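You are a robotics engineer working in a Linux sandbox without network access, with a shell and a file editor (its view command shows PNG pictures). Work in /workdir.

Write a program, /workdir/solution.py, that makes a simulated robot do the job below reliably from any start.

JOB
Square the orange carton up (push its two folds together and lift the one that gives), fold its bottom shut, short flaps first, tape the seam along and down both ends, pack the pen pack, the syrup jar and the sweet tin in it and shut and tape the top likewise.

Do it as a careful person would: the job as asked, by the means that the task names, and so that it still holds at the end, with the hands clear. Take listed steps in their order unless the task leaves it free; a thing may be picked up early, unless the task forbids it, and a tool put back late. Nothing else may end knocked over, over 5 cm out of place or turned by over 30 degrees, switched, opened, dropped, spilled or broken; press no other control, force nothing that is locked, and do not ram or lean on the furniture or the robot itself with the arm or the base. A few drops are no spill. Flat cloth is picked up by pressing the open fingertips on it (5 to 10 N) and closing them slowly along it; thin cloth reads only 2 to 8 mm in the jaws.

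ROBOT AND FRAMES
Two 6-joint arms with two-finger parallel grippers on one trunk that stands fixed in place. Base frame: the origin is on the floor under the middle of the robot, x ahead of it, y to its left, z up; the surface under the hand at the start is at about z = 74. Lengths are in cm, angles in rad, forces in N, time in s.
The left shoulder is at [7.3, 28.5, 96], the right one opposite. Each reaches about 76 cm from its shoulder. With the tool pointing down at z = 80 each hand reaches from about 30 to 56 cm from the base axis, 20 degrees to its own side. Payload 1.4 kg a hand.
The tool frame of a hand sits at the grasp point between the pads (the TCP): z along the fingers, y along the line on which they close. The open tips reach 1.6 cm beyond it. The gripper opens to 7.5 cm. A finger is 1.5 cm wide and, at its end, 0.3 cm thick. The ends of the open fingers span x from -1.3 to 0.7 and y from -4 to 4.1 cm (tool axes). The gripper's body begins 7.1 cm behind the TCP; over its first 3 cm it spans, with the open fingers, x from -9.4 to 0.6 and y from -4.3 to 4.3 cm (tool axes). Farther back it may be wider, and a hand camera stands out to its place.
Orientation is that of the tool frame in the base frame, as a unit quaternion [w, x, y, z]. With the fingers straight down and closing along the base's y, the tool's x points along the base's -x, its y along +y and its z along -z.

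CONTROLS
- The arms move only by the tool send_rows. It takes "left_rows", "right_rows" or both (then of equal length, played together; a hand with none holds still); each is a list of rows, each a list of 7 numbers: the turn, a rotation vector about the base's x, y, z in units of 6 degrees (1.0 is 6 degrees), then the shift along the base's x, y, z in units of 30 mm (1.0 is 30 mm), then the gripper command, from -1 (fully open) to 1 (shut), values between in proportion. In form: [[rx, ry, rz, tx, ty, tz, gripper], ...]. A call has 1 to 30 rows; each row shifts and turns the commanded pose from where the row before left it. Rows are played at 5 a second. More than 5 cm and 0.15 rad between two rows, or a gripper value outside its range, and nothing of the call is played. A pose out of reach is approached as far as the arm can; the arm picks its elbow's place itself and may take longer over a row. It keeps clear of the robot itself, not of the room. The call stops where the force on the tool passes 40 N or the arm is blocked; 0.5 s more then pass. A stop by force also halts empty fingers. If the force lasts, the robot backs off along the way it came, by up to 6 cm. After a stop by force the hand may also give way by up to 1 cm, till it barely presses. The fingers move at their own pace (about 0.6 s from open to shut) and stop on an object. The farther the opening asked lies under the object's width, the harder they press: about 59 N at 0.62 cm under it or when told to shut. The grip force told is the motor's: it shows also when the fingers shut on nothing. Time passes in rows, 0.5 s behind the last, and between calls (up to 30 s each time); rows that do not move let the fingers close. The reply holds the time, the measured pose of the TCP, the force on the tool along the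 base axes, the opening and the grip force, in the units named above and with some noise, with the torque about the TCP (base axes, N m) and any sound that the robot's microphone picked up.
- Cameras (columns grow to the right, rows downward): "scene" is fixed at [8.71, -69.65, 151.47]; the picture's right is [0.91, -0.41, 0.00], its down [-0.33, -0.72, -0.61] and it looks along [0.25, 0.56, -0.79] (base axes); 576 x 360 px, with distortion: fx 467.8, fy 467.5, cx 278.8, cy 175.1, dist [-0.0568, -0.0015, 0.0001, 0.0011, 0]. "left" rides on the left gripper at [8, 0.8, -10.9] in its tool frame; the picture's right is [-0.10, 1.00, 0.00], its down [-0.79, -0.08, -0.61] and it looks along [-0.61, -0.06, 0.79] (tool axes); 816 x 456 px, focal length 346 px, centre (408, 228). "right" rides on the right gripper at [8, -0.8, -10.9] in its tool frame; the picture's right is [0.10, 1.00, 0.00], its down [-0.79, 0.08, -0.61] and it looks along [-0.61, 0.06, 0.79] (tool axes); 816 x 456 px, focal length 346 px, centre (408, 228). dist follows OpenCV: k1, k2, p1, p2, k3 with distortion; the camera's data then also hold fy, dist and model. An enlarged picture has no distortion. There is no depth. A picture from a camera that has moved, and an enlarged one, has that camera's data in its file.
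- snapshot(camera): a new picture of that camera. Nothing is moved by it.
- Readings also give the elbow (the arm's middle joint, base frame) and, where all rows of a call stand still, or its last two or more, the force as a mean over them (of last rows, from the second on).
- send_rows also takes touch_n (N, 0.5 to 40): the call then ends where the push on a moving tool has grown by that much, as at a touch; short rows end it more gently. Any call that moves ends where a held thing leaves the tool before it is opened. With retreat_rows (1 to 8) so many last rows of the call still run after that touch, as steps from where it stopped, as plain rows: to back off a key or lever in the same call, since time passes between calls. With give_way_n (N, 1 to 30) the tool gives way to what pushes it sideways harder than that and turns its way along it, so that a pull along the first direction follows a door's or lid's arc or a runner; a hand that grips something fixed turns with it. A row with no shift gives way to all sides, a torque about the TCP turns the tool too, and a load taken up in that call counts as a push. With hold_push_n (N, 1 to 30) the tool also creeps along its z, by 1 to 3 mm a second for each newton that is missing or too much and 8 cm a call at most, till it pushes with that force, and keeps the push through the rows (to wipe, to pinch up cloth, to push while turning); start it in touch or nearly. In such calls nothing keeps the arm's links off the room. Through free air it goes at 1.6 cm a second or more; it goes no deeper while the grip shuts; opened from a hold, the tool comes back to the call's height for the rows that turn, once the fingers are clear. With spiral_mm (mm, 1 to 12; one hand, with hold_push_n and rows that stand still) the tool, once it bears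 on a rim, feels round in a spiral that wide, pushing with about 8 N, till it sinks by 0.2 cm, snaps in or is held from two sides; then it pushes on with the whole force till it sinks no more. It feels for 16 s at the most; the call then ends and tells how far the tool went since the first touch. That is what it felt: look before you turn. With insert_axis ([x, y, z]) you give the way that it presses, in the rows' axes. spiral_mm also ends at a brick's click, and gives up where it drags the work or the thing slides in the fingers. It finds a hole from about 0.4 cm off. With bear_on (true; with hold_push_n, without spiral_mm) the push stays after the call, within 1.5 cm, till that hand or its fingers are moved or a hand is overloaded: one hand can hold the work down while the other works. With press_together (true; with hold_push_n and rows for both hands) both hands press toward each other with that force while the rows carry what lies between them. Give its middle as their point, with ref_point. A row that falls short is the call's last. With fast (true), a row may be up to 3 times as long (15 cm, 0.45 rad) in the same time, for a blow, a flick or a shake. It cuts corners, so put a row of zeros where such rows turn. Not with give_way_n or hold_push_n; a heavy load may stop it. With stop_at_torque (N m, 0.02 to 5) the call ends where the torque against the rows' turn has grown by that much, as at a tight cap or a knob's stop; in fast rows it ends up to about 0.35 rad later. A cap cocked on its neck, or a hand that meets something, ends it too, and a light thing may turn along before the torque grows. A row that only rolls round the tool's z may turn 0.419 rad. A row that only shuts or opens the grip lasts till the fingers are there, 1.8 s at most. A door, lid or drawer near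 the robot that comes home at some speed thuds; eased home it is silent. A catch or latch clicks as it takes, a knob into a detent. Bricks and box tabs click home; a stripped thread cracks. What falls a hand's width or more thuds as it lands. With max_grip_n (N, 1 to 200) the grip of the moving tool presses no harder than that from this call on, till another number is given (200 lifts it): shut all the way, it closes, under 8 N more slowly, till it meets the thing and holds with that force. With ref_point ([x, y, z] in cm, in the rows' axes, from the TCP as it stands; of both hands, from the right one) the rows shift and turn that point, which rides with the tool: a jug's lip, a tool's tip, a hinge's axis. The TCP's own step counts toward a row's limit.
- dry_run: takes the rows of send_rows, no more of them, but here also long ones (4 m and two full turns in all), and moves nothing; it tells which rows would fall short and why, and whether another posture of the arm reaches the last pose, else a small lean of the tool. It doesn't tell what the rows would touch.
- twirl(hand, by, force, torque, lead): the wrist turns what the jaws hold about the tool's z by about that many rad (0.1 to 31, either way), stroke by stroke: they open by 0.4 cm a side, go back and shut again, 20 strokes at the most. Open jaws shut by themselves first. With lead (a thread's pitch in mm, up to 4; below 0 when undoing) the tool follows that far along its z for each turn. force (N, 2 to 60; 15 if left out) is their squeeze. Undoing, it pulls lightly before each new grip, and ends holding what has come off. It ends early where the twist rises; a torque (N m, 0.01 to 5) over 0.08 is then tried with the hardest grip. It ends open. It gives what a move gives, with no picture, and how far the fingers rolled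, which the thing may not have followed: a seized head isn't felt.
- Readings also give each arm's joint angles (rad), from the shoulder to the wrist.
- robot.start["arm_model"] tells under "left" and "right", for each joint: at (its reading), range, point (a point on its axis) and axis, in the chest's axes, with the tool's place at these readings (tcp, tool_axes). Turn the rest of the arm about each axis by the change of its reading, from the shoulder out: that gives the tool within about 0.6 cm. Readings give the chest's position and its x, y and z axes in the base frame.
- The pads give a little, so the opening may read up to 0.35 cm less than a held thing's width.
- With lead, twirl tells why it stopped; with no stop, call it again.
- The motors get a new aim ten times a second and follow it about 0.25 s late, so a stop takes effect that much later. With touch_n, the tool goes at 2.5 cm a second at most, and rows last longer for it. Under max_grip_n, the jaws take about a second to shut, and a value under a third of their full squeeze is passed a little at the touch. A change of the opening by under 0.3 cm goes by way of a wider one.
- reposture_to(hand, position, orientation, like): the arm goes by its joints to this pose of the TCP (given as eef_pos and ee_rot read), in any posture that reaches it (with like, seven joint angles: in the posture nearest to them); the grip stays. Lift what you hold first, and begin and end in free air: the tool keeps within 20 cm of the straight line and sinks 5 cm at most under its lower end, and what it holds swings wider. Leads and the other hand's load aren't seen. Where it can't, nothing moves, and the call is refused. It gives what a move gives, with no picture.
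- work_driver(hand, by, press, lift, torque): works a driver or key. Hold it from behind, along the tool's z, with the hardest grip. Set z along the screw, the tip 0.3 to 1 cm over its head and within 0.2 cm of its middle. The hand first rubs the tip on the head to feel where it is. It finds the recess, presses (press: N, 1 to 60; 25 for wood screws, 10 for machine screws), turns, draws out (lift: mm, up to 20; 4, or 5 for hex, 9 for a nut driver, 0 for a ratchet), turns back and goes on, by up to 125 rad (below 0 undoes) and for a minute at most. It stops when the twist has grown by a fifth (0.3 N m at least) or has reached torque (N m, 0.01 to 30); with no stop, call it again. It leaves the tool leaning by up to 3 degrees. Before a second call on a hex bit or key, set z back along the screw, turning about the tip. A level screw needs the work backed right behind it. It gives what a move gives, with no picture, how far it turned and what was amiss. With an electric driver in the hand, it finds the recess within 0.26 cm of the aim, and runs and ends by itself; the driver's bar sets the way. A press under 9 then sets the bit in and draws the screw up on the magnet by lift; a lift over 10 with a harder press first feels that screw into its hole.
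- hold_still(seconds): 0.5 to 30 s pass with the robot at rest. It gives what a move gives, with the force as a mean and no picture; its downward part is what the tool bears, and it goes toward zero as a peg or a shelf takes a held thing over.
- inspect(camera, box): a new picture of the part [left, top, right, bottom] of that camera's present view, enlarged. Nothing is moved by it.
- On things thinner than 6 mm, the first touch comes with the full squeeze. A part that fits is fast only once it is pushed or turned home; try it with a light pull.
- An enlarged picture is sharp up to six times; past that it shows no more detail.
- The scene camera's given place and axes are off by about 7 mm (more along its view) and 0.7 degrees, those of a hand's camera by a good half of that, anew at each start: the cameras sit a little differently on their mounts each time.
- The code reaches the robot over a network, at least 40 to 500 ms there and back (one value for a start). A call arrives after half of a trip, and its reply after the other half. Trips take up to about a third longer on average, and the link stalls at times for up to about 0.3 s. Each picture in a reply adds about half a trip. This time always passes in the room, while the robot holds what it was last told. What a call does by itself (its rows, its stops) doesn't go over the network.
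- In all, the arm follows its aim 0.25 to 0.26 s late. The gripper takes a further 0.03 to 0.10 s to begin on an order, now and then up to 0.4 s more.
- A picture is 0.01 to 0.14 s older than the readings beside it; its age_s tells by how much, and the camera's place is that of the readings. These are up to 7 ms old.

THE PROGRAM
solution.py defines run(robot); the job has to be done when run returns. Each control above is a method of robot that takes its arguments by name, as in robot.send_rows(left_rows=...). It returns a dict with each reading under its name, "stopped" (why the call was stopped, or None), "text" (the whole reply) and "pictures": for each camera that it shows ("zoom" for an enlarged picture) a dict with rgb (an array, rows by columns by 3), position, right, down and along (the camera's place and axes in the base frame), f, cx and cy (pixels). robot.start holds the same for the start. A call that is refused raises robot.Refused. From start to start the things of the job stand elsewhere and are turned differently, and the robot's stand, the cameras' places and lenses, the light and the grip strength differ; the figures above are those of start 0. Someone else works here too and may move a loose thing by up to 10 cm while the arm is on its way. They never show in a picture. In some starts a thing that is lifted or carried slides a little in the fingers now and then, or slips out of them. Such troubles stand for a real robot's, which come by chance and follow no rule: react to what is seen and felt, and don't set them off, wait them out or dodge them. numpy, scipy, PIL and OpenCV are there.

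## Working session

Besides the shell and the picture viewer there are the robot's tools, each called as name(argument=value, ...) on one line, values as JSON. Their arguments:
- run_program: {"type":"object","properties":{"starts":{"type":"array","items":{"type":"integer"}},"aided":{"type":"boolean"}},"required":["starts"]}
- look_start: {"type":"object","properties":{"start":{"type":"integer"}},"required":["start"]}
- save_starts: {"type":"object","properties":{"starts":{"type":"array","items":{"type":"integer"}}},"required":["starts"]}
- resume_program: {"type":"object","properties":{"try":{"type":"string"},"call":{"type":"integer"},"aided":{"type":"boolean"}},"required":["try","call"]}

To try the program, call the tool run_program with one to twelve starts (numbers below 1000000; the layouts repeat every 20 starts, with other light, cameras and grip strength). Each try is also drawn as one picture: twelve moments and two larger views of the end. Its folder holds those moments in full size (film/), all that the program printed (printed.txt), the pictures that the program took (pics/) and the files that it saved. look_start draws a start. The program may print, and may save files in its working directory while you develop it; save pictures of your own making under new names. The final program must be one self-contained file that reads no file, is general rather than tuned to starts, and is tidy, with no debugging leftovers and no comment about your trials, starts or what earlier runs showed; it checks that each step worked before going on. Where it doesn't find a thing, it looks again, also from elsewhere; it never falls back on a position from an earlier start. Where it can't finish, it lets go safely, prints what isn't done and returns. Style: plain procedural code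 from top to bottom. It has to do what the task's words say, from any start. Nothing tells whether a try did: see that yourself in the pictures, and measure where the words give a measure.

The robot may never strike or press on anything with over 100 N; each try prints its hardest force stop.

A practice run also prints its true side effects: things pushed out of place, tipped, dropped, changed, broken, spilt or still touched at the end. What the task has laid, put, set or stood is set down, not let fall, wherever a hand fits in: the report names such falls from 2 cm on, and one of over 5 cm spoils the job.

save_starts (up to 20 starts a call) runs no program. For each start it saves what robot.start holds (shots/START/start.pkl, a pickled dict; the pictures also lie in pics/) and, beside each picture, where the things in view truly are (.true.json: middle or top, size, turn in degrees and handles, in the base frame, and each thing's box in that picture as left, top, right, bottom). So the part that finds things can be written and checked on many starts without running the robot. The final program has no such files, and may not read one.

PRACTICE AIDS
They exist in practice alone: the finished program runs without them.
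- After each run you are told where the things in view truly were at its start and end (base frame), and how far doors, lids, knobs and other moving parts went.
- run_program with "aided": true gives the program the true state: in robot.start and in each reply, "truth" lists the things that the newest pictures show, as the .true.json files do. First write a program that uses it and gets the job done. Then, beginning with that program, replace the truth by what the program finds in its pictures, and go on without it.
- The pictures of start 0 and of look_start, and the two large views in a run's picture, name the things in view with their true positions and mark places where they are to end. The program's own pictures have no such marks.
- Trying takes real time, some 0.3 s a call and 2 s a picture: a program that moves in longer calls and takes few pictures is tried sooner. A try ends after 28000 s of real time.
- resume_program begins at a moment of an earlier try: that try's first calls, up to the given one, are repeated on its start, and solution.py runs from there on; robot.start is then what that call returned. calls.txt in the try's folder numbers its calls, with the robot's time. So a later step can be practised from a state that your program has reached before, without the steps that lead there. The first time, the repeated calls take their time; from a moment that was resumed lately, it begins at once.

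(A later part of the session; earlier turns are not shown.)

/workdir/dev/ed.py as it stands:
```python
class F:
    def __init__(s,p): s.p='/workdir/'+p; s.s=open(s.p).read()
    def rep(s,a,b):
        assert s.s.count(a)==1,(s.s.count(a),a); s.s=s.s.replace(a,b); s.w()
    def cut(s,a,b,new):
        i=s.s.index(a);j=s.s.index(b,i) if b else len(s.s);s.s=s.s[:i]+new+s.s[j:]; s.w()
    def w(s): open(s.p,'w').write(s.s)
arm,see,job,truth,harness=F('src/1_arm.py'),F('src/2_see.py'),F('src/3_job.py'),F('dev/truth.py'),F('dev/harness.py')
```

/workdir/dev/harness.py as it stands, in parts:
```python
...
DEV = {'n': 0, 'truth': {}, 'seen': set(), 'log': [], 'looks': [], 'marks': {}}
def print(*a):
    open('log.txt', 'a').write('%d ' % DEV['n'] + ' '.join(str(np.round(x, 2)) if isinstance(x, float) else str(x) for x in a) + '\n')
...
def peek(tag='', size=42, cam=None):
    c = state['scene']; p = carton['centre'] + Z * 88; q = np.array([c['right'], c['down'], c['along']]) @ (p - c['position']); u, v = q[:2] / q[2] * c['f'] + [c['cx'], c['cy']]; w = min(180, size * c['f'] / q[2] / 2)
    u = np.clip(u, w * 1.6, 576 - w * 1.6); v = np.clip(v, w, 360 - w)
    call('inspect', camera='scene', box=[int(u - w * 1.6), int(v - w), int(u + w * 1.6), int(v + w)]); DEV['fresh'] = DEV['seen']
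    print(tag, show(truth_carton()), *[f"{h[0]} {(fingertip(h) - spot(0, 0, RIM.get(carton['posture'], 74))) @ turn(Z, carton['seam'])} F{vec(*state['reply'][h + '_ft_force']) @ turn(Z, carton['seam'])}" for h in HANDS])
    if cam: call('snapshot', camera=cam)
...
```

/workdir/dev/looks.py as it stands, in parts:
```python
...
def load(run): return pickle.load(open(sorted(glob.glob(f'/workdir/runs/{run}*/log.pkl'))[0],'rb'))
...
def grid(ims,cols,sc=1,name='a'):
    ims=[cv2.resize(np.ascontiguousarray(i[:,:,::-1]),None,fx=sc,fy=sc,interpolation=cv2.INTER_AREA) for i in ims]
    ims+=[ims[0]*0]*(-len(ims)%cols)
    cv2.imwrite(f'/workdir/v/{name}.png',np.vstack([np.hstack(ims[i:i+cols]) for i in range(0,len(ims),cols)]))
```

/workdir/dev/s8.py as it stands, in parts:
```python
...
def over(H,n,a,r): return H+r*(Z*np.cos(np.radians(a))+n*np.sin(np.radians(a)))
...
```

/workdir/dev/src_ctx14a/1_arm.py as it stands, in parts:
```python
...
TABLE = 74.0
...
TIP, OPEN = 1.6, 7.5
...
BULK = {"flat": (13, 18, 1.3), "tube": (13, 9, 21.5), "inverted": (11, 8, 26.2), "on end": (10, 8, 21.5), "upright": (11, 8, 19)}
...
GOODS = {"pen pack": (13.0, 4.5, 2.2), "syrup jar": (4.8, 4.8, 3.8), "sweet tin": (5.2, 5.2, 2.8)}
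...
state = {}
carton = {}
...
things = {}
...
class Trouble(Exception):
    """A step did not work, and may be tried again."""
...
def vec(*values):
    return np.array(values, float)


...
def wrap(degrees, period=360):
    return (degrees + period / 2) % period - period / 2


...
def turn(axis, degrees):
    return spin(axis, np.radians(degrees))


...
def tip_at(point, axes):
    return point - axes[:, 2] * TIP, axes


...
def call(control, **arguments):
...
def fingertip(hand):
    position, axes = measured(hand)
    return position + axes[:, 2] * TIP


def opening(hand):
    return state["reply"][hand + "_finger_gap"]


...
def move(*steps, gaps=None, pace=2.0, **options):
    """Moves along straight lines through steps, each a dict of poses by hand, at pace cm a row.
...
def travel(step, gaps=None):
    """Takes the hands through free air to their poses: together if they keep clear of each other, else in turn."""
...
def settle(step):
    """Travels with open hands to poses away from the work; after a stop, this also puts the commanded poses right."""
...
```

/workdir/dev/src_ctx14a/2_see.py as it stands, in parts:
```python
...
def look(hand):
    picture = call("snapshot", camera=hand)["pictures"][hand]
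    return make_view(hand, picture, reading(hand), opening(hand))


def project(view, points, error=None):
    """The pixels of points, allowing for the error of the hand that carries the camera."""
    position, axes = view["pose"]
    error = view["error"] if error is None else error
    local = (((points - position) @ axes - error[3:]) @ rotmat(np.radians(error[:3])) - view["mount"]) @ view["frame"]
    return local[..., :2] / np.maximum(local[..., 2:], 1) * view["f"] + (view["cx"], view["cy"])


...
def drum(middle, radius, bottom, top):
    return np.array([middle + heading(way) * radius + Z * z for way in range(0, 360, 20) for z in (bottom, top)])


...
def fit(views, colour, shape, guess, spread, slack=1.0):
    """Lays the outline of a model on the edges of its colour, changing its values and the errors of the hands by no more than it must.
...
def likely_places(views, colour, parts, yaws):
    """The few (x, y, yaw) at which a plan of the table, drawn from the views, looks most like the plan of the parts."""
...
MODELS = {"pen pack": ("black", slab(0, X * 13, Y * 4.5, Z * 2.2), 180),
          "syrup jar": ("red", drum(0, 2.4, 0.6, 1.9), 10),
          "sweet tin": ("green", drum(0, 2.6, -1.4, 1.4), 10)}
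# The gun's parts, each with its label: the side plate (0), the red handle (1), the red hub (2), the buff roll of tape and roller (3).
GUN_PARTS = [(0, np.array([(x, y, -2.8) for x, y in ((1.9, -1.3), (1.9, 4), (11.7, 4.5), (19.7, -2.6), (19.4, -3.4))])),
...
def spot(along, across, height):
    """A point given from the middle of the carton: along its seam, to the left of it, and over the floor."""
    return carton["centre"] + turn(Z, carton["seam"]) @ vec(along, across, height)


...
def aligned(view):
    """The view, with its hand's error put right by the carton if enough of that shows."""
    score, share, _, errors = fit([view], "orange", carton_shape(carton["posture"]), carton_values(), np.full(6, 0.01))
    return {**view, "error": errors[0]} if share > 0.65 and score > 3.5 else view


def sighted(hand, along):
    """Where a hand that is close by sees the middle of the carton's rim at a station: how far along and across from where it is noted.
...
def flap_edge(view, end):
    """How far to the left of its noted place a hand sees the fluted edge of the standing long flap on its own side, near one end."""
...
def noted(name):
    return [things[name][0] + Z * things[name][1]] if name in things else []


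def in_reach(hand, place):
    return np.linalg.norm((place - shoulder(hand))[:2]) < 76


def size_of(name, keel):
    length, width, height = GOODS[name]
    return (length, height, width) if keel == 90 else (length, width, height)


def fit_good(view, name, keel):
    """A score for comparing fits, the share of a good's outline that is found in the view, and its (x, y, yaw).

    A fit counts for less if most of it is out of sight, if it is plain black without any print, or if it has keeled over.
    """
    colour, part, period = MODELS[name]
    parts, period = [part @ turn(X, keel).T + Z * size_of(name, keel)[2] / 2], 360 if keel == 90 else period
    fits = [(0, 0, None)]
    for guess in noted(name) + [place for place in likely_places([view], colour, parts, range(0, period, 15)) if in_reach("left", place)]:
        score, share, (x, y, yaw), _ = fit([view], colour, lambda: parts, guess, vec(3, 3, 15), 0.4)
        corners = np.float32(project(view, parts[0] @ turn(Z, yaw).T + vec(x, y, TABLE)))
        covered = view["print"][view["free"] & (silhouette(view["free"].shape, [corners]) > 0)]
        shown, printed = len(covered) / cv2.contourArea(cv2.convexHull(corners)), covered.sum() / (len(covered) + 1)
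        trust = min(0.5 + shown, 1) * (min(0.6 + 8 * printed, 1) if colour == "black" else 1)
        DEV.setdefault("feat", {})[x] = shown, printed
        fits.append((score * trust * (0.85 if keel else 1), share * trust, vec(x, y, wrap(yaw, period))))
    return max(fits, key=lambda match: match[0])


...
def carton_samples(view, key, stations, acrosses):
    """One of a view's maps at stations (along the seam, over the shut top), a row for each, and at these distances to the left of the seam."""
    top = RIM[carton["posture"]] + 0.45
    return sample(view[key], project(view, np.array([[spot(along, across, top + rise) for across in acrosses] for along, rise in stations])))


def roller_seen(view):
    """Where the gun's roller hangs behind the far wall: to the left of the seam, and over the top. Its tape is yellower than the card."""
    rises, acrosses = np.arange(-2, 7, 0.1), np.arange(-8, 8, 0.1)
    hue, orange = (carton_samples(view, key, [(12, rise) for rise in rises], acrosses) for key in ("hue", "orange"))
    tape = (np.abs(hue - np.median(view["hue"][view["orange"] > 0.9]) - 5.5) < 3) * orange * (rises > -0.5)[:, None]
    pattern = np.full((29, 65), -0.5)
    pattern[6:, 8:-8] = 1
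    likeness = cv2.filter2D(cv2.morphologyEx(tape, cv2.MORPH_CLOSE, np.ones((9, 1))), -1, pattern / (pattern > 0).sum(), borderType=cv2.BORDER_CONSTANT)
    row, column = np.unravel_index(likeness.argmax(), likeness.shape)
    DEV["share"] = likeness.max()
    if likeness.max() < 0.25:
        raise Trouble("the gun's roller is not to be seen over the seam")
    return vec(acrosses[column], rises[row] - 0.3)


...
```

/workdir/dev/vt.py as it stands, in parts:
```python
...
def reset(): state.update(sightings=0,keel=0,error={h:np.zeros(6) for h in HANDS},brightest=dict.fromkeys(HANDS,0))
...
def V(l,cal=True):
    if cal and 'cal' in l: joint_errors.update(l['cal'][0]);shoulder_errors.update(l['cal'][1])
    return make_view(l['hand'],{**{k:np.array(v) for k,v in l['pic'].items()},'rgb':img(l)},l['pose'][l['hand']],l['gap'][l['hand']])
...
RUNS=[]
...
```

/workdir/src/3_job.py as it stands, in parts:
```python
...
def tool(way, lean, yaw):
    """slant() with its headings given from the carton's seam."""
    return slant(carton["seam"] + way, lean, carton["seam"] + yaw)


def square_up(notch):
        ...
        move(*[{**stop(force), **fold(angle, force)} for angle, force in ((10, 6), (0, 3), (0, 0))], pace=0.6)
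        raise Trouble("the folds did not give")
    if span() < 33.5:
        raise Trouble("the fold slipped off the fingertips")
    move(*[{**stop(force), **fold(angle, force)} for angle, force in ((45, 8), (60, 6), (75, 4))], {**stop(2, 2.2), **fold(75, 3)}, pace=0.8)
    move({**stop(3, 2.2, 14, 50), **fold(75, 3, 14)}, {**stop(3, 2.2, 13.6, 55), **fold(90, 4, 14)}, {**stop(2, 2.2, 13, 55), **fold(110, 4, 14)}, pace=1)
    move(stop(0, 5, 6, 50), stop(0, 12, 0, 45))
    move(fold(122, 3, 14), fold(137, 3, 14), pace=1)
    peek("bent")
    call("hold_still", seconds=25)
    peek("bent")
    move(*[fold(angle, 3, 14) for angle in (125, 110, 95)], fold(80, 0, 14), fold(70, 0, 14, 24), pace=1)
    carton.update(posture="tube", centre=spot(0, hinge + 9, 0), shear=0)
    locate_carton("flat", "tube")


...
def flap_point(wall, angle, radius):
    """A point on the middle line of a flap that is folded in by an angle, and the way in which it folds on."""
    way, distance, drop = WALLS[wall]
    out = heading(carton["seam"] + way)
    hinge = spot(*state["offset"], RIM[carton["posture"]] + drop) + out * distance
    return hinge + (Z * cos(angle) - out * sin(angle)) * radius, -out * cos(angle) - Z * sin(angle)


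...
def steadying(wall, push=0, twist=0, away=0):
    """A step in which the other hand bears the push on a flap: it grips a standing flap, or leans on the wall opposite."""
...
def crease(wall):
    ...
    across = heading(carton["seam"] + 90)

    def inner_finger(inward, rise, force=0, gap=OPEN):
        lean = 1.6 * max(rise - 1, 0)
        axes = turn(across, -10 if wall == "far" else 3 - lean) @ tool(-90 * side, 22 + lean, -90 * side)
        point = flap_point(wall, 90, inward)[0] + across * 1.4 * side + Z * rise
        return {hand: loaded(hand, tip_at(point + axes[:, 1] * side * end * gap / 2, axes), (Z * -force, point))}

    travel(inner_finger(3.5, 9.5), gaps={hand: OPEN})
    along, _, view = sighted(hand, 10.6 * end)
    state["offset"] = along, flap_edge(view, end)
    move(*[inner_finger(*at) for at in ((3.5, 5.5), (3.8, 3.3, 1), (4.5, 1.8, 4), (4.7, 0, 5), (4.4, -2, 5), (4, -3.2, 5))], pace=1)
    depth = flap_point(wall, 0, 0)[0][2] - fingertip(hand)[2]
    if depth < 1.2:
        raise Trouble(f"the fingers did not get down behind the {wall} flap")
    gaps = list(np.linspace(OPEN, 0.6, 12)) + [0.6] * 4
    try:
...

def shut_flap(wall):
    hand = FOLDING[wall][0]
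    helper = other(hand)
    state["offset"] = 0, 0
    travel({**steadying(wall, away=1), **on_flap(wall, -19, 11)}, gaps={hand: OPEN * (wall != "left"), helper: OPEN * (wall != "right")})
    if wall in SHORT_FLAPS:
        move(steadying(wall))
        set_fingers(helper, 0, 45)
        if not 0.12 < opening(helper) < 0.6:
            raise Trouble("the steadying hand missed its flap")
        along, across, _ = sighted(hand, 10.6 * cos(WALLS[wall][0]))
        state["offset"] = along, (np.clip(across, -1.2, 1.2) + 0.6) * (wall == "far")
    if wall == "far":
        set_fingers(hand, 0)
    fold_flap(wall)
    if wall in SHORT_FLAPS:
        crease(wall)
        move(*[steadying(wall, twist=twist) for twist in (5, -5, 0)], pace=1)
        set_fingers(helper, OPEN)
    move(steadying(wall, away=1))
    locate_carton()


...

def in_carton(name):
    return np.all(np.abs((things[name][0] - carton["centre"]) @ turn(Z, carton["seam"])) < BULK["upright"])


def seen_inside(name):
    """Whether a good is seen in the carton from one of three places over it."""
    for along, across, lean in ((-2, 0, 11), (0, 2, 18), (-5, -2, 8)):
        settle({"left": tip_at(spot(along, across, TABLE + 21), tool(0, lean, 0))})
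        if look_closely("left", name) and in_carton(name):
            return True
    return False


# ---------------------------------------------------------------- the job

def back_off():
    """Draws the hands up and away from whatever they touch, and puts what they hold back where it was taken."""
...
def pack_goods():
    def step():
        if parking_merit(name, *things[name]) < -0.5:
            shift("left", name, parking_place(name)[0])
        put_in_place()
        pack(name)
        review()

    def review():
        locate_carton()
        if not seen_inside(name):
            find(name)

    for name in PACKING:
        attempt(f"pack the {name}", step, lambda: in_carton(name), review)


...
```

```bash
cd /workdir && cat > /tmp/e.py <<'E'
from ed import *
job.rep('''    peek("bent")
    call("hold_still", seconds=25)
    peek("bent")
''','''    call("hold_still", seconds=25)
''')
job.rep('''def in_carton(name):
    return np.all(np.abs((things[name][0] - carton["centre"]) @ turn(Z, carton["seam"])) < BULK["upright"])


''','')
see.rep('''def size_of(name, keel):''','''def in_carton(point):
    """Whether a point lies in the upright carton or over it."""
    return carton["posture"] == "upright" and all(np.abs((point - carton["centre"]) @ turn(Z, carton["seam"]))[:2] < BULK["upright"][:2])


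def size_of(name, keel):''')
see.rep('''    for guess in noted(name) + [place for place in likely_places([view], colour, parts, range(0, period, 15)) if in_reach("left", place)]:
        score, share, (x, y, yaw), _ = fit([view], colour, lambda: parts, guess, vec(3, 3, 15), 0.4)
''','''    for guess in noted(name) + [place for place in likely_places([view], colour, parts, range(0, period, 15)) if in_reach("left", place)]:
        score, share, (x, y, yaw), _ = fit([view], colour, lambda: parts, guess, vec(3, 3, 15), 0.4)
        if in_carton(vec(x, y, 0)) != in_carton(view["pose"][0]):
            continue
''')
see.rep('''    A fit counts for less if most of it is out of sight, if it is plain black without any print, or if it has keeled over.
''','''    A fit counts for less if most of it is out of sight, if it is plain black without any print, or if it has keeled over.
    The carton's floor is searched only from over the carton, and the table only from elsewhere.
''')
E
./py /tmp/e.py; cat > dev/vin.py <<'E'
from vt import *
if not os.path.exists('/tmp/inset.pkl'):
    S=[]
    for r in RUNS:
        if int(r[:3])<88: continue
        for l in load(r)['looks']:
            carton.update(l['carton'])
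            if l['hand']=='left' and l['kind']=='look_closely' and in_carton(l['pose']['left'][0]): l['tag']=f"{r[:3]}_{r[9:]}@{l['n']}";S.append(l)
    pickle.dump(S,open('/tmp/inset.pkl','wb'))
S=pickle.load(open('/tmp/inset.pkl','rb'));print(len(S))
if len(sys.argv)>2: exec(sys.argv[2])
R=[]
for i,l in enumerate(S):
    carton.update(l['carton']);things.clear();things.update(l['things']);reset();v=V(l)
    for n in [g for g in GOODS if g[-3:] in sys.argv[1] or sys.argv[1]=='all']:
        t=l['truth'].get(n)
        if not t: continue
        ins=in_carton(vec(*t['centre'])) and n in l['seen']
        if ins and l['name']!=n: continue
        f=max([fit_good(v,n,k) for k in((0,90,180) if not ins or t.get('tilt',0)>20 else (0,))],key=lambda m:m[0])
        R.append(dict(i=i,tag=l['tag'],n=n,ins=ins,s=f[1],val=f[2],tilt=t.get('tilt',0),e=np.linalg.norm(f[2][:2]-t['centre'][:2]) if f[2] is not None else 99))
pickle.dump(R,open('/tmp/Rin.pkl','wb'))
for n in GOODS:
    a=[r for r in R if r['n']==n]
    if a: print(n,'true',' '.join('%.0f'%(100*r['s'])+'t'*(r['tilt']>20)+'!'*int(r['e']>2.5) for r in sorted([r for r in a if r['ins']],key=lambda r:r['s'])));print('  false',' '.join('%.0f'%(100*r['s']) for r in sorted([r for r in a if not r['ins']],key=lambda r:-r['s'])[:14]))
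E
time ./py dev/vin.py all
```

```text
66
pen pack true 38 41 43 43 44 46 47 52! 52 56 61 65 65 65 67 73 79 84 87 89 89 93
  false 0 0 0 0 0 0 0 0 0 0 0 0 0 0
syrup jar true 49t 61t 61t 88 93 93 93 93 93 93 93 93
  false 57 53 45 31 26 0 0 0 0 0 0 0 0 0
sweet tin true 41 45 48! 54 55 56 56! 58t 58! 58 58! 59 60 70t
  false 0 0 0 0 0 0
real	0m29.319s
user	0m28.110s
sys	0m0.602s
```

```bash
cd /workdir && cat > dev/vin2.py <<'E'
from vt import *
S=pickle.load(open('/tmp/inset.pkl','rb'));R=pickle.load(open('/tmp/Rin.pkl','rb'));ims=[]
for x in sorted([x for x in R if eval(sys.argv[1],dict(x))],key=lambda x:x['s'])[:int(sys.argv[2]) if len(sys.argv)>2 else 9]:
    l=S[x['i']];carton.update(l['carton']);reset();v=V(l)
    col,part,_=MODELS[x['n']];val=x['val'];im=v['rgb'].copy()
    if len(sys.argv)>3: im=np.uint8(np.dstack([v[col]*255]*3))
    cv2.polylines(im,[cv2.convexHull(np.int32(project(v,part@turn(Z,val[2]).T+vec(*val[:2],TABLE+GOODS[x['n']][2]/2))))],True,(0,255,255),1)
    cv2.putText(im,f"{x['tag']} {x['s']:.2f} e{x['e']:.0f} {'in'*x['ins']}",(5,440),0,1,(255,0,255),2);ims.append(im)
grid(ims,3,.65)
E
./py dev/vin2.py "(ins and s<.53) or (not ins and s>.5)" 12
```

```text
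(no output)
```

View /workdir/v/a.png

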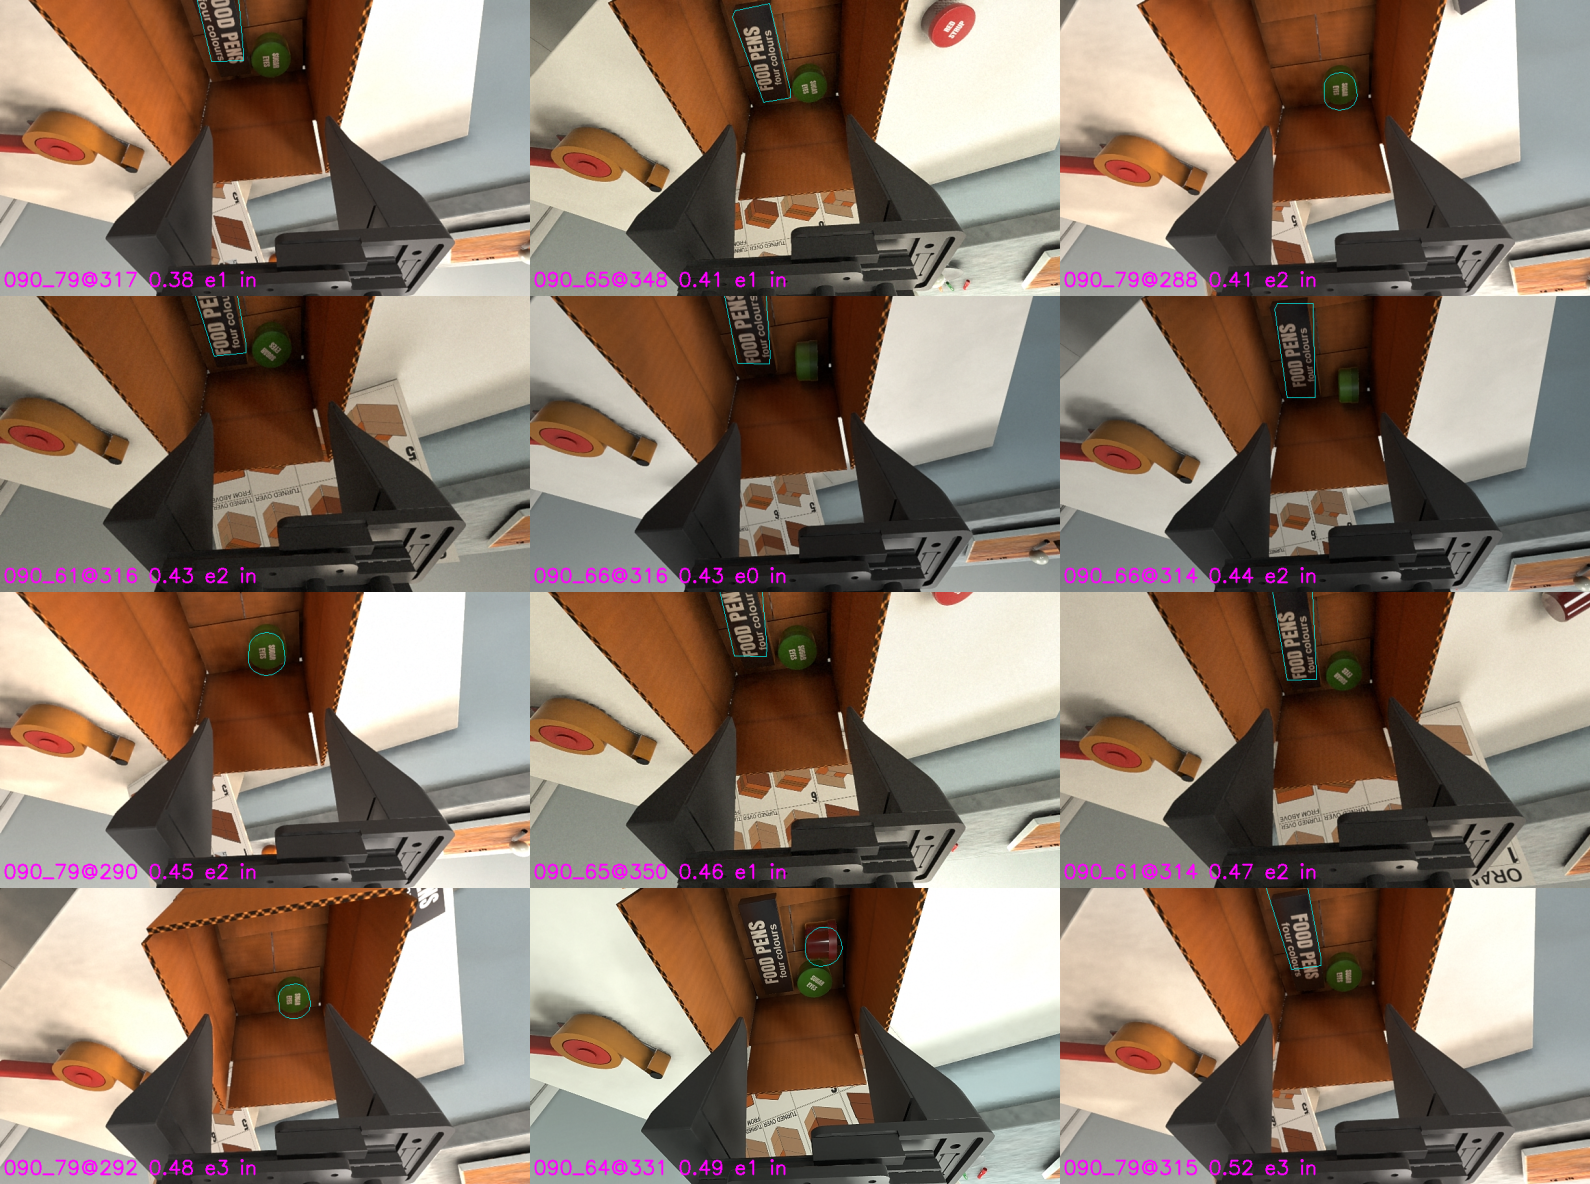

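```bash
cd /workdir && cat > dev/vin3.py <<'E'
from vt import *
S=pickle.load(open('/tmp/inset.pkl','rb'));A={}
for l in S:
    carton.update(l['carton']);reset();v=aligned(V(l))
    h,s=(carton_samples(v,k,[(a,-9) for a in np.arange(-10,10,.2)],np.arange(-7,7,.2)) for k in('hue','saturation'))
    ok=s>0
    F={'sweet tin':[(abs(h-100)<50)&(s>.25),(abs(h-110)<40)&(s>.25)],'syrup jar':[(abs(wrap(h-350))<16)&(s>.3),(abs(wrap(h-350))<13)&(s>.3)],'pen pack':[ok&(s<.55)&(abs(wrap(h-25))<25),ok&(s<.62)&(abs(wrap(h-25))<25),ok&(s<.55)]}
    for n in GOODS:
        ins=in_carton(vec(*l['truth'][n]['centre']))
        for k,m in enumerate(F[n]): A.setdefault((n,k,ins),[]).append(cv2.morphologyEx(np.uint8(m),cv2.MORPH_OPEN,np.ones((3,3))).sum()*.04)
for k in sorted(A): a=np.sort(A[k]);print(k,len(a),a[:10] if k[2] else a[-10:],np.median(a))
E
./py dev/vin3.py
```

```text
('pen pack', 0, False) 23 [0.4 0.4 0.5 0.7 0.9 1.2 1.3 2.3 2.4 3. ] 0.36
('pen pack', 0, True) 43 [26.4 29.2 30.  31.1 31.4 31.5 31.9 32.1 32.2 34.3] 38.96
('pen pack', 1, False) 23 [0.5 0.5 0.7 0.7 0.9 1.4 1.8 2.3 2.7 3. ] 0.36
('pen pack', 1, True) 43 [30.3 32.2 32.6 33.9 35.1 35.1 35.8 36.  36.1 36.2] 44.2
('pen pack', 2, False) 23 [4.4 4.4 4.5 4.9 4.9 5.1 5.2 5.5 5.6 5.7] 4.12
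('pen pack', 2, True) 43 [27.9 32.1 32.7 34.4 35.3 36.  41.5 43.5 44.6 45.2] 48.800000000000004
('sweet tin', 0, False) 6 [0. 0. 0. 0. 0. 0.] 0.0
('sweet tin', 0, True) 60 [15.4 16.2 16.4 16.5 16.6 16.7 17.8 18.2 20.  20. ] 23.52
('sweet tin', 1, False) 6 [0. 0. 0. 0. 0. 0.] 0.0
('sweet tin', 1, True) 60 [13.2 13.8 14.  14.1 14.5 14.6 14.7 14.8 15.1 15.2] 18.060000000000002
('syrup jar', 0, False) 54 [0. 0. 0. 0. 0. 0. 0. 0. 0. 0.] 0.0
('syrup jar', 0, True) 12 [ 2.4  4.4  5.   5.2  6.3  7.2 10.9 12.7 14.4 14.6] 9.040000000000001
('syrup jar', 1, False) 54 [0. 0. 0. 0. 0. 0. 0. 0. 0. 0.] 0.0
('syrup jar', 1, True) 12 [ 0.   0.7  2.   2.1  2.5  3.9  4.5  6.9 10.4 12.3] 4.220000000000001
```

```bash
cd /workdir && sed -i "s/\[(abs(wrap(h-350))<16)&(s>.3),(abs(wrap(h-350))<13)&(s>.3)\]/[(abs(wrap(h-350))<w)\&(s>.3) for w in (18,20,22)]/" dev/vin3.py && ./py dev/vin3.py | grep jar
```

```text
('syrup jar', 0, False) 54 [0.  0.  0.  0.  0.  0.2 0.2 0.2 0.2 0.4] 0.0
('syrup jar', 0, True) 12 [ 2.7  5.   5.4  8.4  9.3 10.3 11.6 12.7 15.3 15.6] 10.94
('syrup jar', 1, False) 54 [0.6 0.6 0.7 0.8 0.8 0.9 0.9 1.2 1.3 2.2] 0.0
('syrup jar', 1, True) 12 [ 3.6  5.6  6.6 11.  12.2 12.4 12.8 13.2 16.7 16.7] 12.559999999999999
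('syrup jar', 2, False) 54 [1.9 2.  2.2 2.6 2.8 3.  3.2 3.3 4.  4.1] 0.28
('syrup jar', 2, True) 12 [ 3.9  5.8  7.9 13.3 13.5 13.8 15.1 15.5 17.4 17.6] 14.48
```

```bash
cd /workdir && cat > /tmp/j.py <<'E'
from vt import *
S=pickle.load(open('/tmp/inset.pkl','rb'));ims=[]
for l in S:
    carton.update(l['carton'])
    if not in_carton(vec(*l['truth']['syrup jar']['centre'])): continue
    reset();v=aligned(V(l))
    h,s,rgb=(carton_samples(v,k,[(a,-9) for a in np.arange(-10,10,.1)],np.arange(-7,7,.1)) for k in('hue','saturation','rgb'))
    m=(abs(wrap(h-350))<18)&(s>.3)
    ims.append(np.hstack([np.uint8(np.clip(rgb*1.5,0,255)),np.uint8(np.dstack([m*255,(abs(wrap(h-350))<21)*128,0*m]))]))
grid(ims,4,1.3)
E
./py /tmp/j.py
```

```text
(no output)
```

View /workdir/v/a.png

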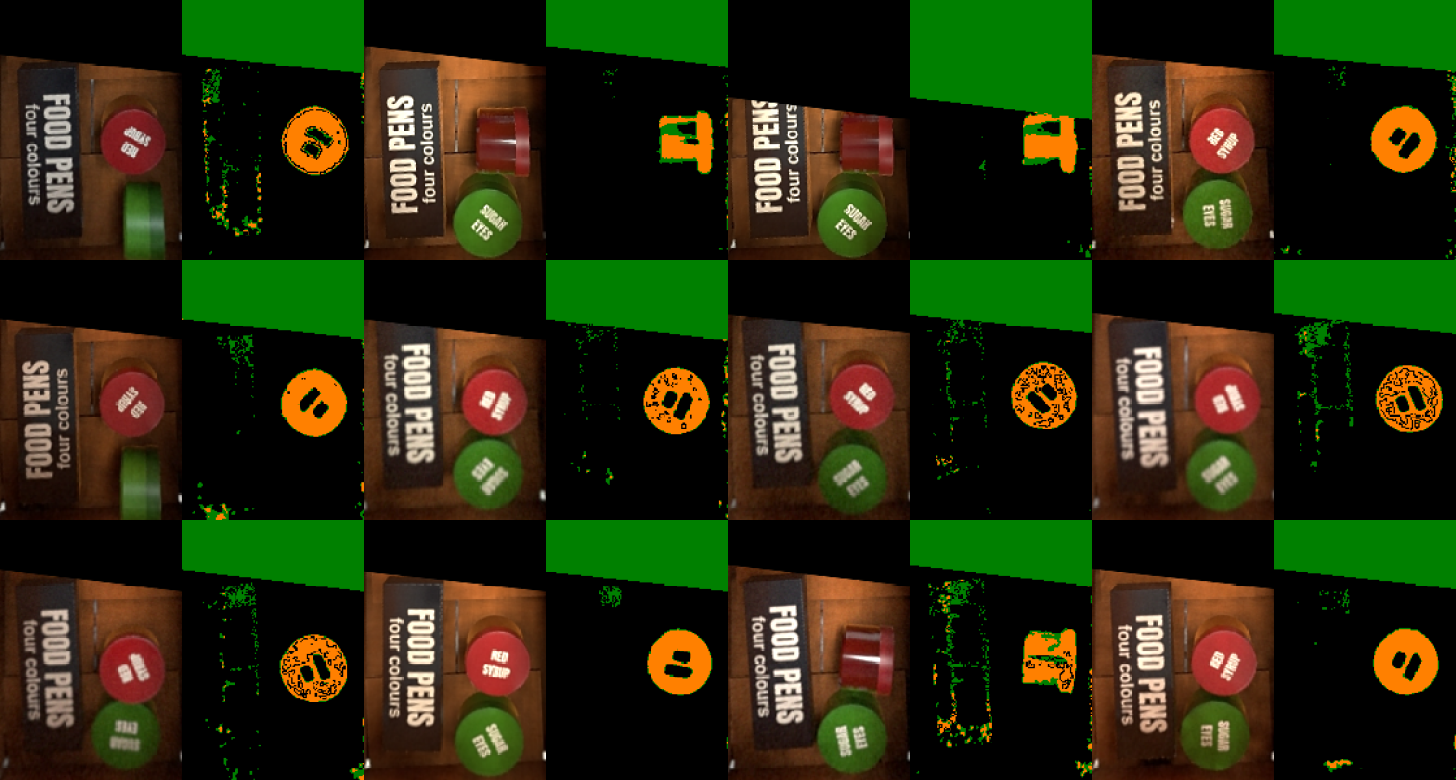

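```bash
cd /workdir && cat > /tmp/e.py <<'E'
from ed import *
see.rep('''        if in_carton(vec(x, y, 0)) != in_carton(view["pose"][0]):
            continue
''','')
see.rep('''    The carton's floor is searched only from over the carton, and the table only from elsewhere.
''','')
see.rep('''        fits.append((score * trust * (0.85 if keel else 1), share * trust, vec(x, y, wrap(yaw, period))))
''','''        if not in_carton(vec(x, y, 0)):
            fits.append((score * trust * (0.85 if keel else 1), share * trust, vec(x, y, wrap(yaw, period))))
''')
see.rep('''def in_carton(point):
    """Whether a point lies in the upright carton or over it."""
    return carton["posture"] == "upright" and all(np.abs((point - carton["centre"]) @ turn(Z, carton["seam"]))[:2] < BULK["upright"][:2])
''','''def in_carton(place):
    return carton["posture"] == "upright" and all(np.abs((place - carton["centre"]) @ turn(Z, carton["seam"])) < BULK["upright"])
''')
see.rep('''    """A score for comparing fits, the share of a good's outline that is found in the view, and its (x, y, yaw).
''','''    """A score for comparing fits, the share of a good's outline that is found on the table in the view, and its (x, y, yaw).
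''')
see.rep('''# The gun's parts, each''','''# How each good looks in the orange light inside the carton: the middle and half width of its hue, and those of its saturation.
TINTS = {"pen pack": (20, 30, 0.25, 0.3), "syrup jar": (350, 19, 0.8, 0.25), "sweet tin": (100, 50, 0.65, 0.4)}
# The gun's parts, each''')
see.rep('''def roller_seen(view):''','''def match_packed(view, name):
    """Whether a good's tint covers enough of the carton's floor in the view; if so, its place there is noted."""
    hue, hue_width, saturation, saturation_width = TINTS[name]
    tint = (np.abs(wrap(view["hue"] - hue)) < hue_width) & (np.abs(view["saturation"] - saturation) < saturation_width)
    alongs, acrosses = np.arange(-10, 10, 0.2), np.arange(-7, 7, 0.2)
    floor = carton_samples({**view, "tint": tint}, "tint", [(along, -9) for along in alongs], acrosses)
    rows, columns = np.nonzero(cv2.morphologyEx(floor, cv2.MORPH_OPEN, np.ones((3, 3))) > 0.5)
    DEV["share"] = len(rows) * 0.2 ** 2 / np.prod(GOODS[name][:2])
    packed = len(rows) * 0.2 ** 2 > np.prod(GOODS[name][:2]) / 5
    if packed:
        things[name] = spot(np.median(alongs[rows]), np.median(acrosses[columns]), 0), carton["seam"]
    return packed


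def roller_seen(view):''')
job.cut('def seen_inside(name):','# ----','''def seen_inside(name):
    """Whether a good is seen in the carton from one of two places over it."""
    for along, lean in ((-2, 11), (-4.5, 8)):
        settle({"left": tip_at(spot(along, 0, TABLE + 21), tool(0, lean, 0))})
        if match_packed(aligned(look("left")), name):
            print("inside", DEV["share"])
            return True
        print("not inside", DEV["share"])
    return False


''')
job.rep('lambda: in_carton(name), review)','lambda: in_carton(things[name][0]), review)')
job.cut('''    travel(inner_finger(3.5, 9.5), gaps={hand: OPEN})''','def shut_flap','''    def depth():
        return flap_point(wall, 0, 0)[0][2] - fingertip(hand)[2]

    travel(inner_finger(3.5, 9.5), gaps={hand: OPEN})
    along, _, view = sighted(hand, 10.6 * end)
    state["offset"] = along, flap_edge(view, end)
    move(*[inner_finger(*at) for at in ((3.5, 5.5), (3.8, 3.3, 1), (4.5, 1.8, 4), (4.7, 0, 5), (4.4, -2, 5), (4, -3.2, 5))], pace=1)
    for _ in range(4):
        if depth() < 2.3:
            print("wiggle", depth())
            move(*[steadying(wall, twist=twist) for twist in (9, -9, 0)], pace=1)
    if depth() < 1.2:
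        raise Trouble(f"the fingers did not get down behind the {wall} flap")
    gaps = list(np.linspace(OPEN, 0.6, 12)) + [0.6] * 4
    try:
        move(*[inner_finger(min(gap - 0.3, 4), -3.2, 3, gap) for gap in gaps], gaps={hand: gaps}, max_grip_n=25)
    except Trouble as trouble:
        if "left the tool" not in str(trouble):
            raise
        move(*[inner_finger(0.3, -3.2, 3, 0.6)] * 6, gaps={hand: 0.6})
    squeezing = state["reply"][hand + "_gripper_force"] > 3
    pinched = depth() > 2 and (0.5 if squeezing else 0.8) < opening(hand) < 4.8
    print("pinched", depth(), opening(hand), state["reply"][hand + "_gripper_force"])
    # A flap that cannot be bent all the way is given time to take its set.
    if pinched and opening(hand) > 1.9:
        call("hold_still", seconds=6 * opening(hand))
    gaps = np.linspace(1, OPEN, 7)
    move(*[inner_finger(min(gap - 0.3, 3.8), -2.7, 1, gap) for gap in gaps], gaps={hand: gaps}, max_grip_n=200)
    move(inner_finger(4.5, 0), inner_finger(4.5, 3), inner_finger(4, 9.5))
    if not pinched:
        raise Trouble(f"the fingers did not pinch the {wall} flap")
    carton[wall] = 90


''')
E
./py /tmp/e.py; cat > dev/vin3.py <<'E'
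from vt import *
S=pickle.load(open('/tmp/inset.pkl','rb'));A={}
for l in S:
    carton.update(l['carton']);reset();v=aligned(V(l))
    for n in GOODS:
        ins=in_carton(vec(*l['truth'][n]['centre'][:2],0));match_packed(v,n);A.setdefault((n,ins),[]).append(DEV['share']*100)
for k in sorted(A): a=np.sort(A[k]);print(k,len(a),a[:8] if k[1] else a[-8:],np.median(a))
E
./py dev/vin3.py; cat > /tmp/k.py <<'E'
from vt import *
ims=[]
for r in ('090_start61','090_start64','090_start78'):
    for l in load(r)['looks']:
        t=l['truth'].get('syrup jar',{});carton.update(l['carton'])
        if l.get('name')!='syrup jar' or t.get('tilt',0)<45 or in_carton(vec(*t['centre'][:2],0)) or 'syrup jar' not in l['seen']: continue
        reset();v=aligned(V(l));things.clear();o=[]
        for part in (drum(0, 2.4, 0.6, 1.9),np.vstack([drum(0,2.4,1,1.9),drum(0,2.1,-1.9,-1.9)]),np.vstack([drum(0,2.4,1,1.9),drum(0,2.0,-1.5,-1.5)])):
            MODELS['syrup jar']=('red',part,10);f=fit_good(v,'syrup jar',90);o.append('%.2f/%.2f e%.1f'%(f[0],f[1],np.linalg.norm(f[2][:2]-t['centre'][:2])) if f[2] is not None else '-')
        print(r,l['n'],l['kind'],o)
        u,w=np.int32(np.clip(project(v,vec(*t['centre'])),80,(736,376)));ims.append(np.hstack([v['rgb'][w-80:w+80,u-80:u+80],np.uint8(np.dstack([v['red'][w-80:w+80,u-80:u+80]*255]*3))]))
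grid(ims,4,1)
E
./py /tmp/k.py
```

```text
('pen pack', False) 23 [0.8 0.8 1.2 1.6 2.4 3.9 4.7 4.9] 0.6153846153846155
('pen pack', True) 43 [43.5 50.3 51.1 54.4 54.4 55.5 61.1 63.4] 71.17948717948718
('sweet tin', False) 6 [0. 0. 0. 0. 0. 0.] 0.0
('sweet tin', True) 60 [57.1 59.3 60.2 60.5 60.7 61.1 65.5 65.7] 86.3905325443787
('syrup jar', False) 54 [1.  1.4 1.6 1.9 2.8 3.5 4.  4.2] 0.0
('syrup jar', True) 12 [30.6 37.  50.  69.6 69.6 70.  70.  70.7] 69.9652777777778
090_start61 276 find ['1.37/0.56 e1.5', '2.08/0.71 e0.8', '2.15/0.73 e0.7']
090_start61 278 find ['0.74/0.38 e23.9', '-', '-']
090_start61 280 find ['1.28/0.58 e23.5', '0.70/0.40 e25.3', '-']
090_start61 282 find ['-', '-', '-']
090_start64 273 find ['1.79/0.71 e0.6', '-', '1.80/0.68 e0.5']
090_start64 275 find ['-', '-', '-']
090_start64 277 find ['-', '-', '-']
090_start64 279 find ['1.55/0.59 e2.5', '2.32/0.73 e0.8', '2.08/0.69 e0.8']
090_start64 315 look_closely ['0.92/0.36 e1.5', '3.17/0.81 e0.3', '1.98/0.58 e0.2']
090_start64 317 look_closely ['0.98/0.37 e1.4', '3.20/0.80 e0.4', '2.01/0.58 e0.3']
090_start78 258 find ['1.79/0.70 e0.8', '2.96/0.91 e1.1', '2.48/0.81 e1.1']
090_start78 260 find ['-', '-', '-']
090_start78 307 look_closely ['0.86/0.34 e0.8', '3.41/0.84 e0.4', '1.98/0.58 e0.3']
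090_start78 309 look_closely ['1.26/0.44 e0.5', '1.53/0.47 e0.2', '1.93/0.56 e0.2']
090_start78 311 find ['1.51/0.60 e1.6', '2.91/0.90 e1.1', '2.57/0.83 e1.0']
090_start78 313 find ['0.65/0.35 e27.9', '-', '-']
090_start78 319 look_closely ['0.88/0.34 e1.6', '2.34/0.65 e0.3', '2.75/0.74 e0.5']
090_start78 321 look_closely ['1.34/0.46 e1.9', '1.86/0.54 e0.3', '1.66/0.51 e0.2']
090_start78 323 find ['1.65/0.64 e1.6', '2.68/0.84 e1.1', '2.62/0.84 e1.1']
090_start78 325 find ['-', '-', '-']
090_start78 331 look_closely ['1.37/0.48 e1.9', '1.72/0.53 e0.1', '1.65/0.52 e0.2']
090_start78 333 find ['1.79/0.70 e0.8', '2.91/0.90 e1.2', '2.62/0.84 e1.0']
090_start78 335 find ['1.12/0.53 e30.8', '-', '-']
090_start78 349 look_closely ['-', '-', '-']
090_start78 351 look_closely ['-', '-', '-']
090_start78 353 look_closely ['-', '-', '-']
090_start78 355 find ['1.37/0.56 e0.9', '2.77/0.87 e1.0', '2.57/0.83 e0.8']
090_start78 357 find ['0.78/0.40 e27.6', '-', '-']
090_start78 359 find ['0.55/0.37 e28.6', '-', '-']
090_start78 361 find ['-', '-', '-']
090_start78 363 look_closely ['1.37/0.48 e0.3', '2.38/0.67 e0.3', '2.66/0.73 e0.5']
090_start78 365 look_closely ['1.37/0.47 e0.6', '1.89/0.55 e0.4', '1.61/0.50 e0.5']
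090_start78 378 look_closely ['-', '-', '-']
090_start78 380 look_closely ['-', '-', '-']
090_start78 382 look_closely ['-', '-', '-']
090_start78 384 find ['1.45/0.58 e1.8', '2.20/0.73 e1.5', '2.73/0.85 e1.2']
090_start78 386 find ['0.74/0.38 e28.1', '-', '-']
090_start78 388 find ['0.67/0.42 e28.5', '-', '-']
090_start78 390 find ['-', '-', '-']
090_start78 392 look_closely ['1.13/0.42 e1.7', '3.67/0.89 e0.5', '3.37/0.84 e0.3']
090_start78 394 find ['1.45/0.58 e2.0', '-', '2.73/0.85 e1.2']
090_start78 396 find ['0.71/0.48 e4.5', '-', '-']
090_start78 398 find ['0.53/0.36 e29.7', '-', '-']
090_start78 400 find ['-', '-', '-']
090_start78 402 find ['0.98/0.43 e2.1', '1.95/0.67 e1.5', '2.73/0.85 e1.1']
090_start78 404 look_closely ['0.95/0.36 e1.1', '3.20/0.80 e0.2', '1.88/0.55 e0.1']
090_start78 406 look_closely ['0.93/0.35 e1.3', '3.43/0.84 e0.2', '2.01/0.58 e0.1']
```

View /workdir/v/a.png

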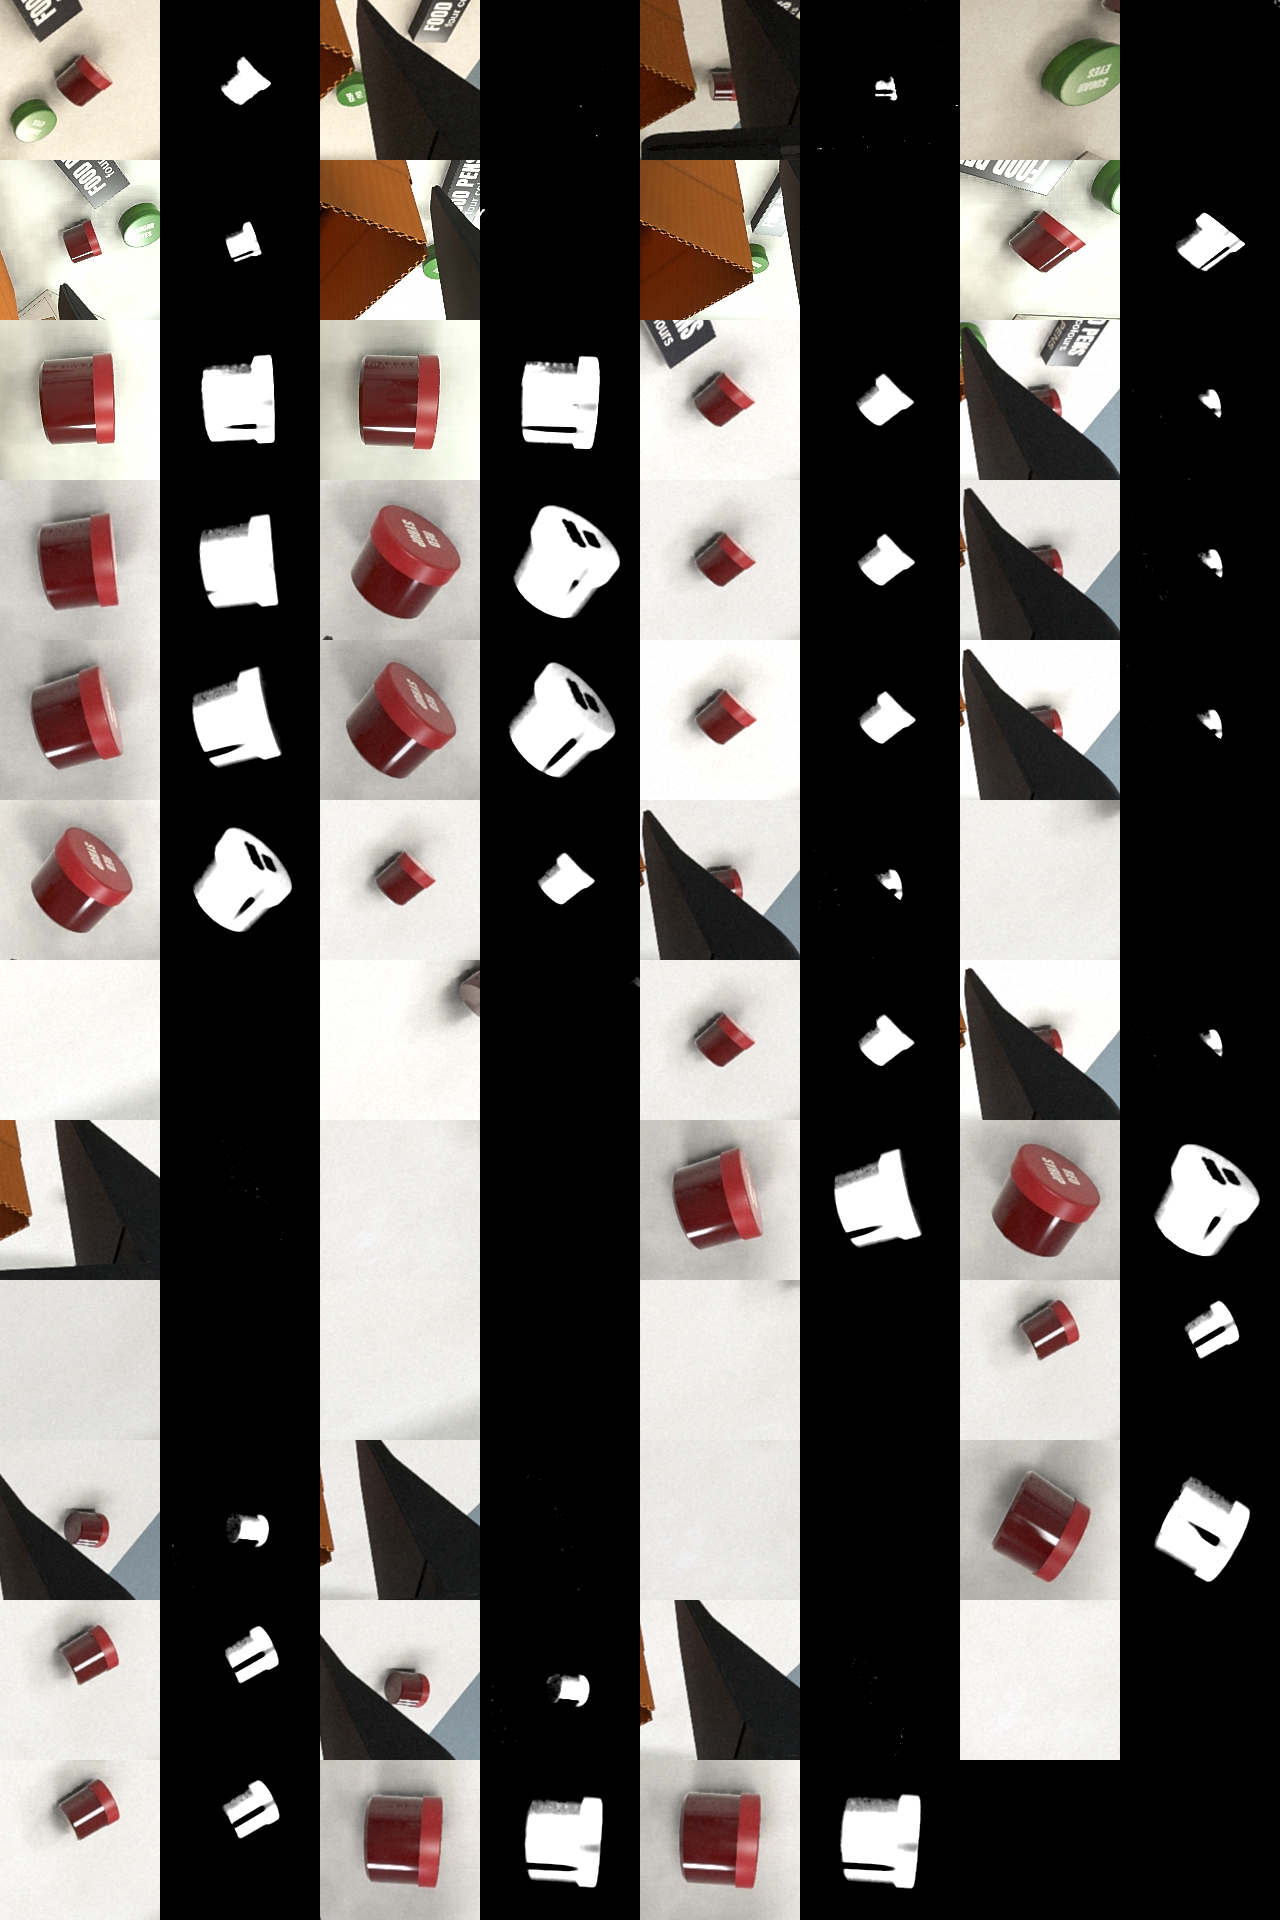

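```bash
cd /workdir && grep -n "match_packed\|TINTS\|def depth\|hold_still" src/*.py | cut -c1-140; cat dev/vgood.py; ls -la /tmp/goodset.pkl
```

```text
src/2_see.py:179:TINTS = {"pen pack": (20, 30, 0.25, 0.3), "syrup jar": (350, 19, 0.8, 0.25), "sweet tin": (100, 50, 0.65, 0.4)}
src/2_see.py:391:def match_packed(view, name):
src/2_see.py:393:    hue, hue_width, saturation, saturation_width = TINTS[name]
src/3_job.py:316:    call("hold_still", seconds=25)
src/3_job.py:451:    def depth():
src/3_job.py:476:        call("hold_still", seconds=6 * opening(hand))
src/3_job.py:675:        if match_packed(aligned(look("left")), name):
from vt import *
from multiprocessing import Pool
S=pickle.load(open('/tmp/goodset.pkl','rb'))
def one(i):
    l=S[i];carton.update(l['carton']);reset();v=V(l);close=l['kind']=='look_closely';R=[]
    if not close: v=aligned(v)
    for n in GOODS:
        things.clear();things.update(l['things']);fallen.clear()
        if len(sys.argv)>1:
            fallen.add(n)
            if close and l.get('name')!=n: continue
        if match_thing(v,n,.01)<.01: continue
        t=l['truth'][n];k=keels[n];_,s,val=DEV['fits'][k];vis,pr=DEV['feat'][val[0]]
        R.append(dict(i=i,tag=l['tag'],close=close,own=l.get('name')==n,n=n,s=s,vis=vis,pr=pr,k=k,fits=DEV['fits'],e=np.linalg.norm(val[:2]-t['centre'][:2]),tilt=t.get('tilt',0),seen=n in l['seen'],val=val))
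    return R
R=sum(Pool(2).map(one,range(len(S))),[]);pickle.dump(R,open('/tmp/R.pkl','wb'))
for n in GOODS:
    for c in (0,1):
        A=[x for x in R if x['n']==n and x['close']==c and (x['s']>=.45 or c and x['own'] and x['e']<2)]
        F=[x for x in A if x['e']>(2 if c else 3.5)];T=[x for x in A if x['e']<=(2 if c else 3.5) and (x['own'] or not c)]
        print(n,c,len(T),'true pct',*[k+str(np.round(np.percentile([x[k] for x in T],(0,5,25,50,95,100))*100).astype(int)) for k in('s','vis','pr')],'keels',{(a,b):sum((x['tilt']>60)==a and x['k']==b for x in T) for a in (0,1) for b in (0,90,180)} if len(sys.argv)>1 else '')
        print('   false',len(F),' '.join('%d/v%d/p%d/e%d'%(x['s']*100,x['vis']*100,x['pr']*100,x['e'])+'k'*(x['k']>0) for x in sorted(F,key=lambda x:-x['s'])[:20]))
-rw-r--r-- 1 agent agent 171592160 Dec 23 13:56 /tmp/goodset.pkl
```

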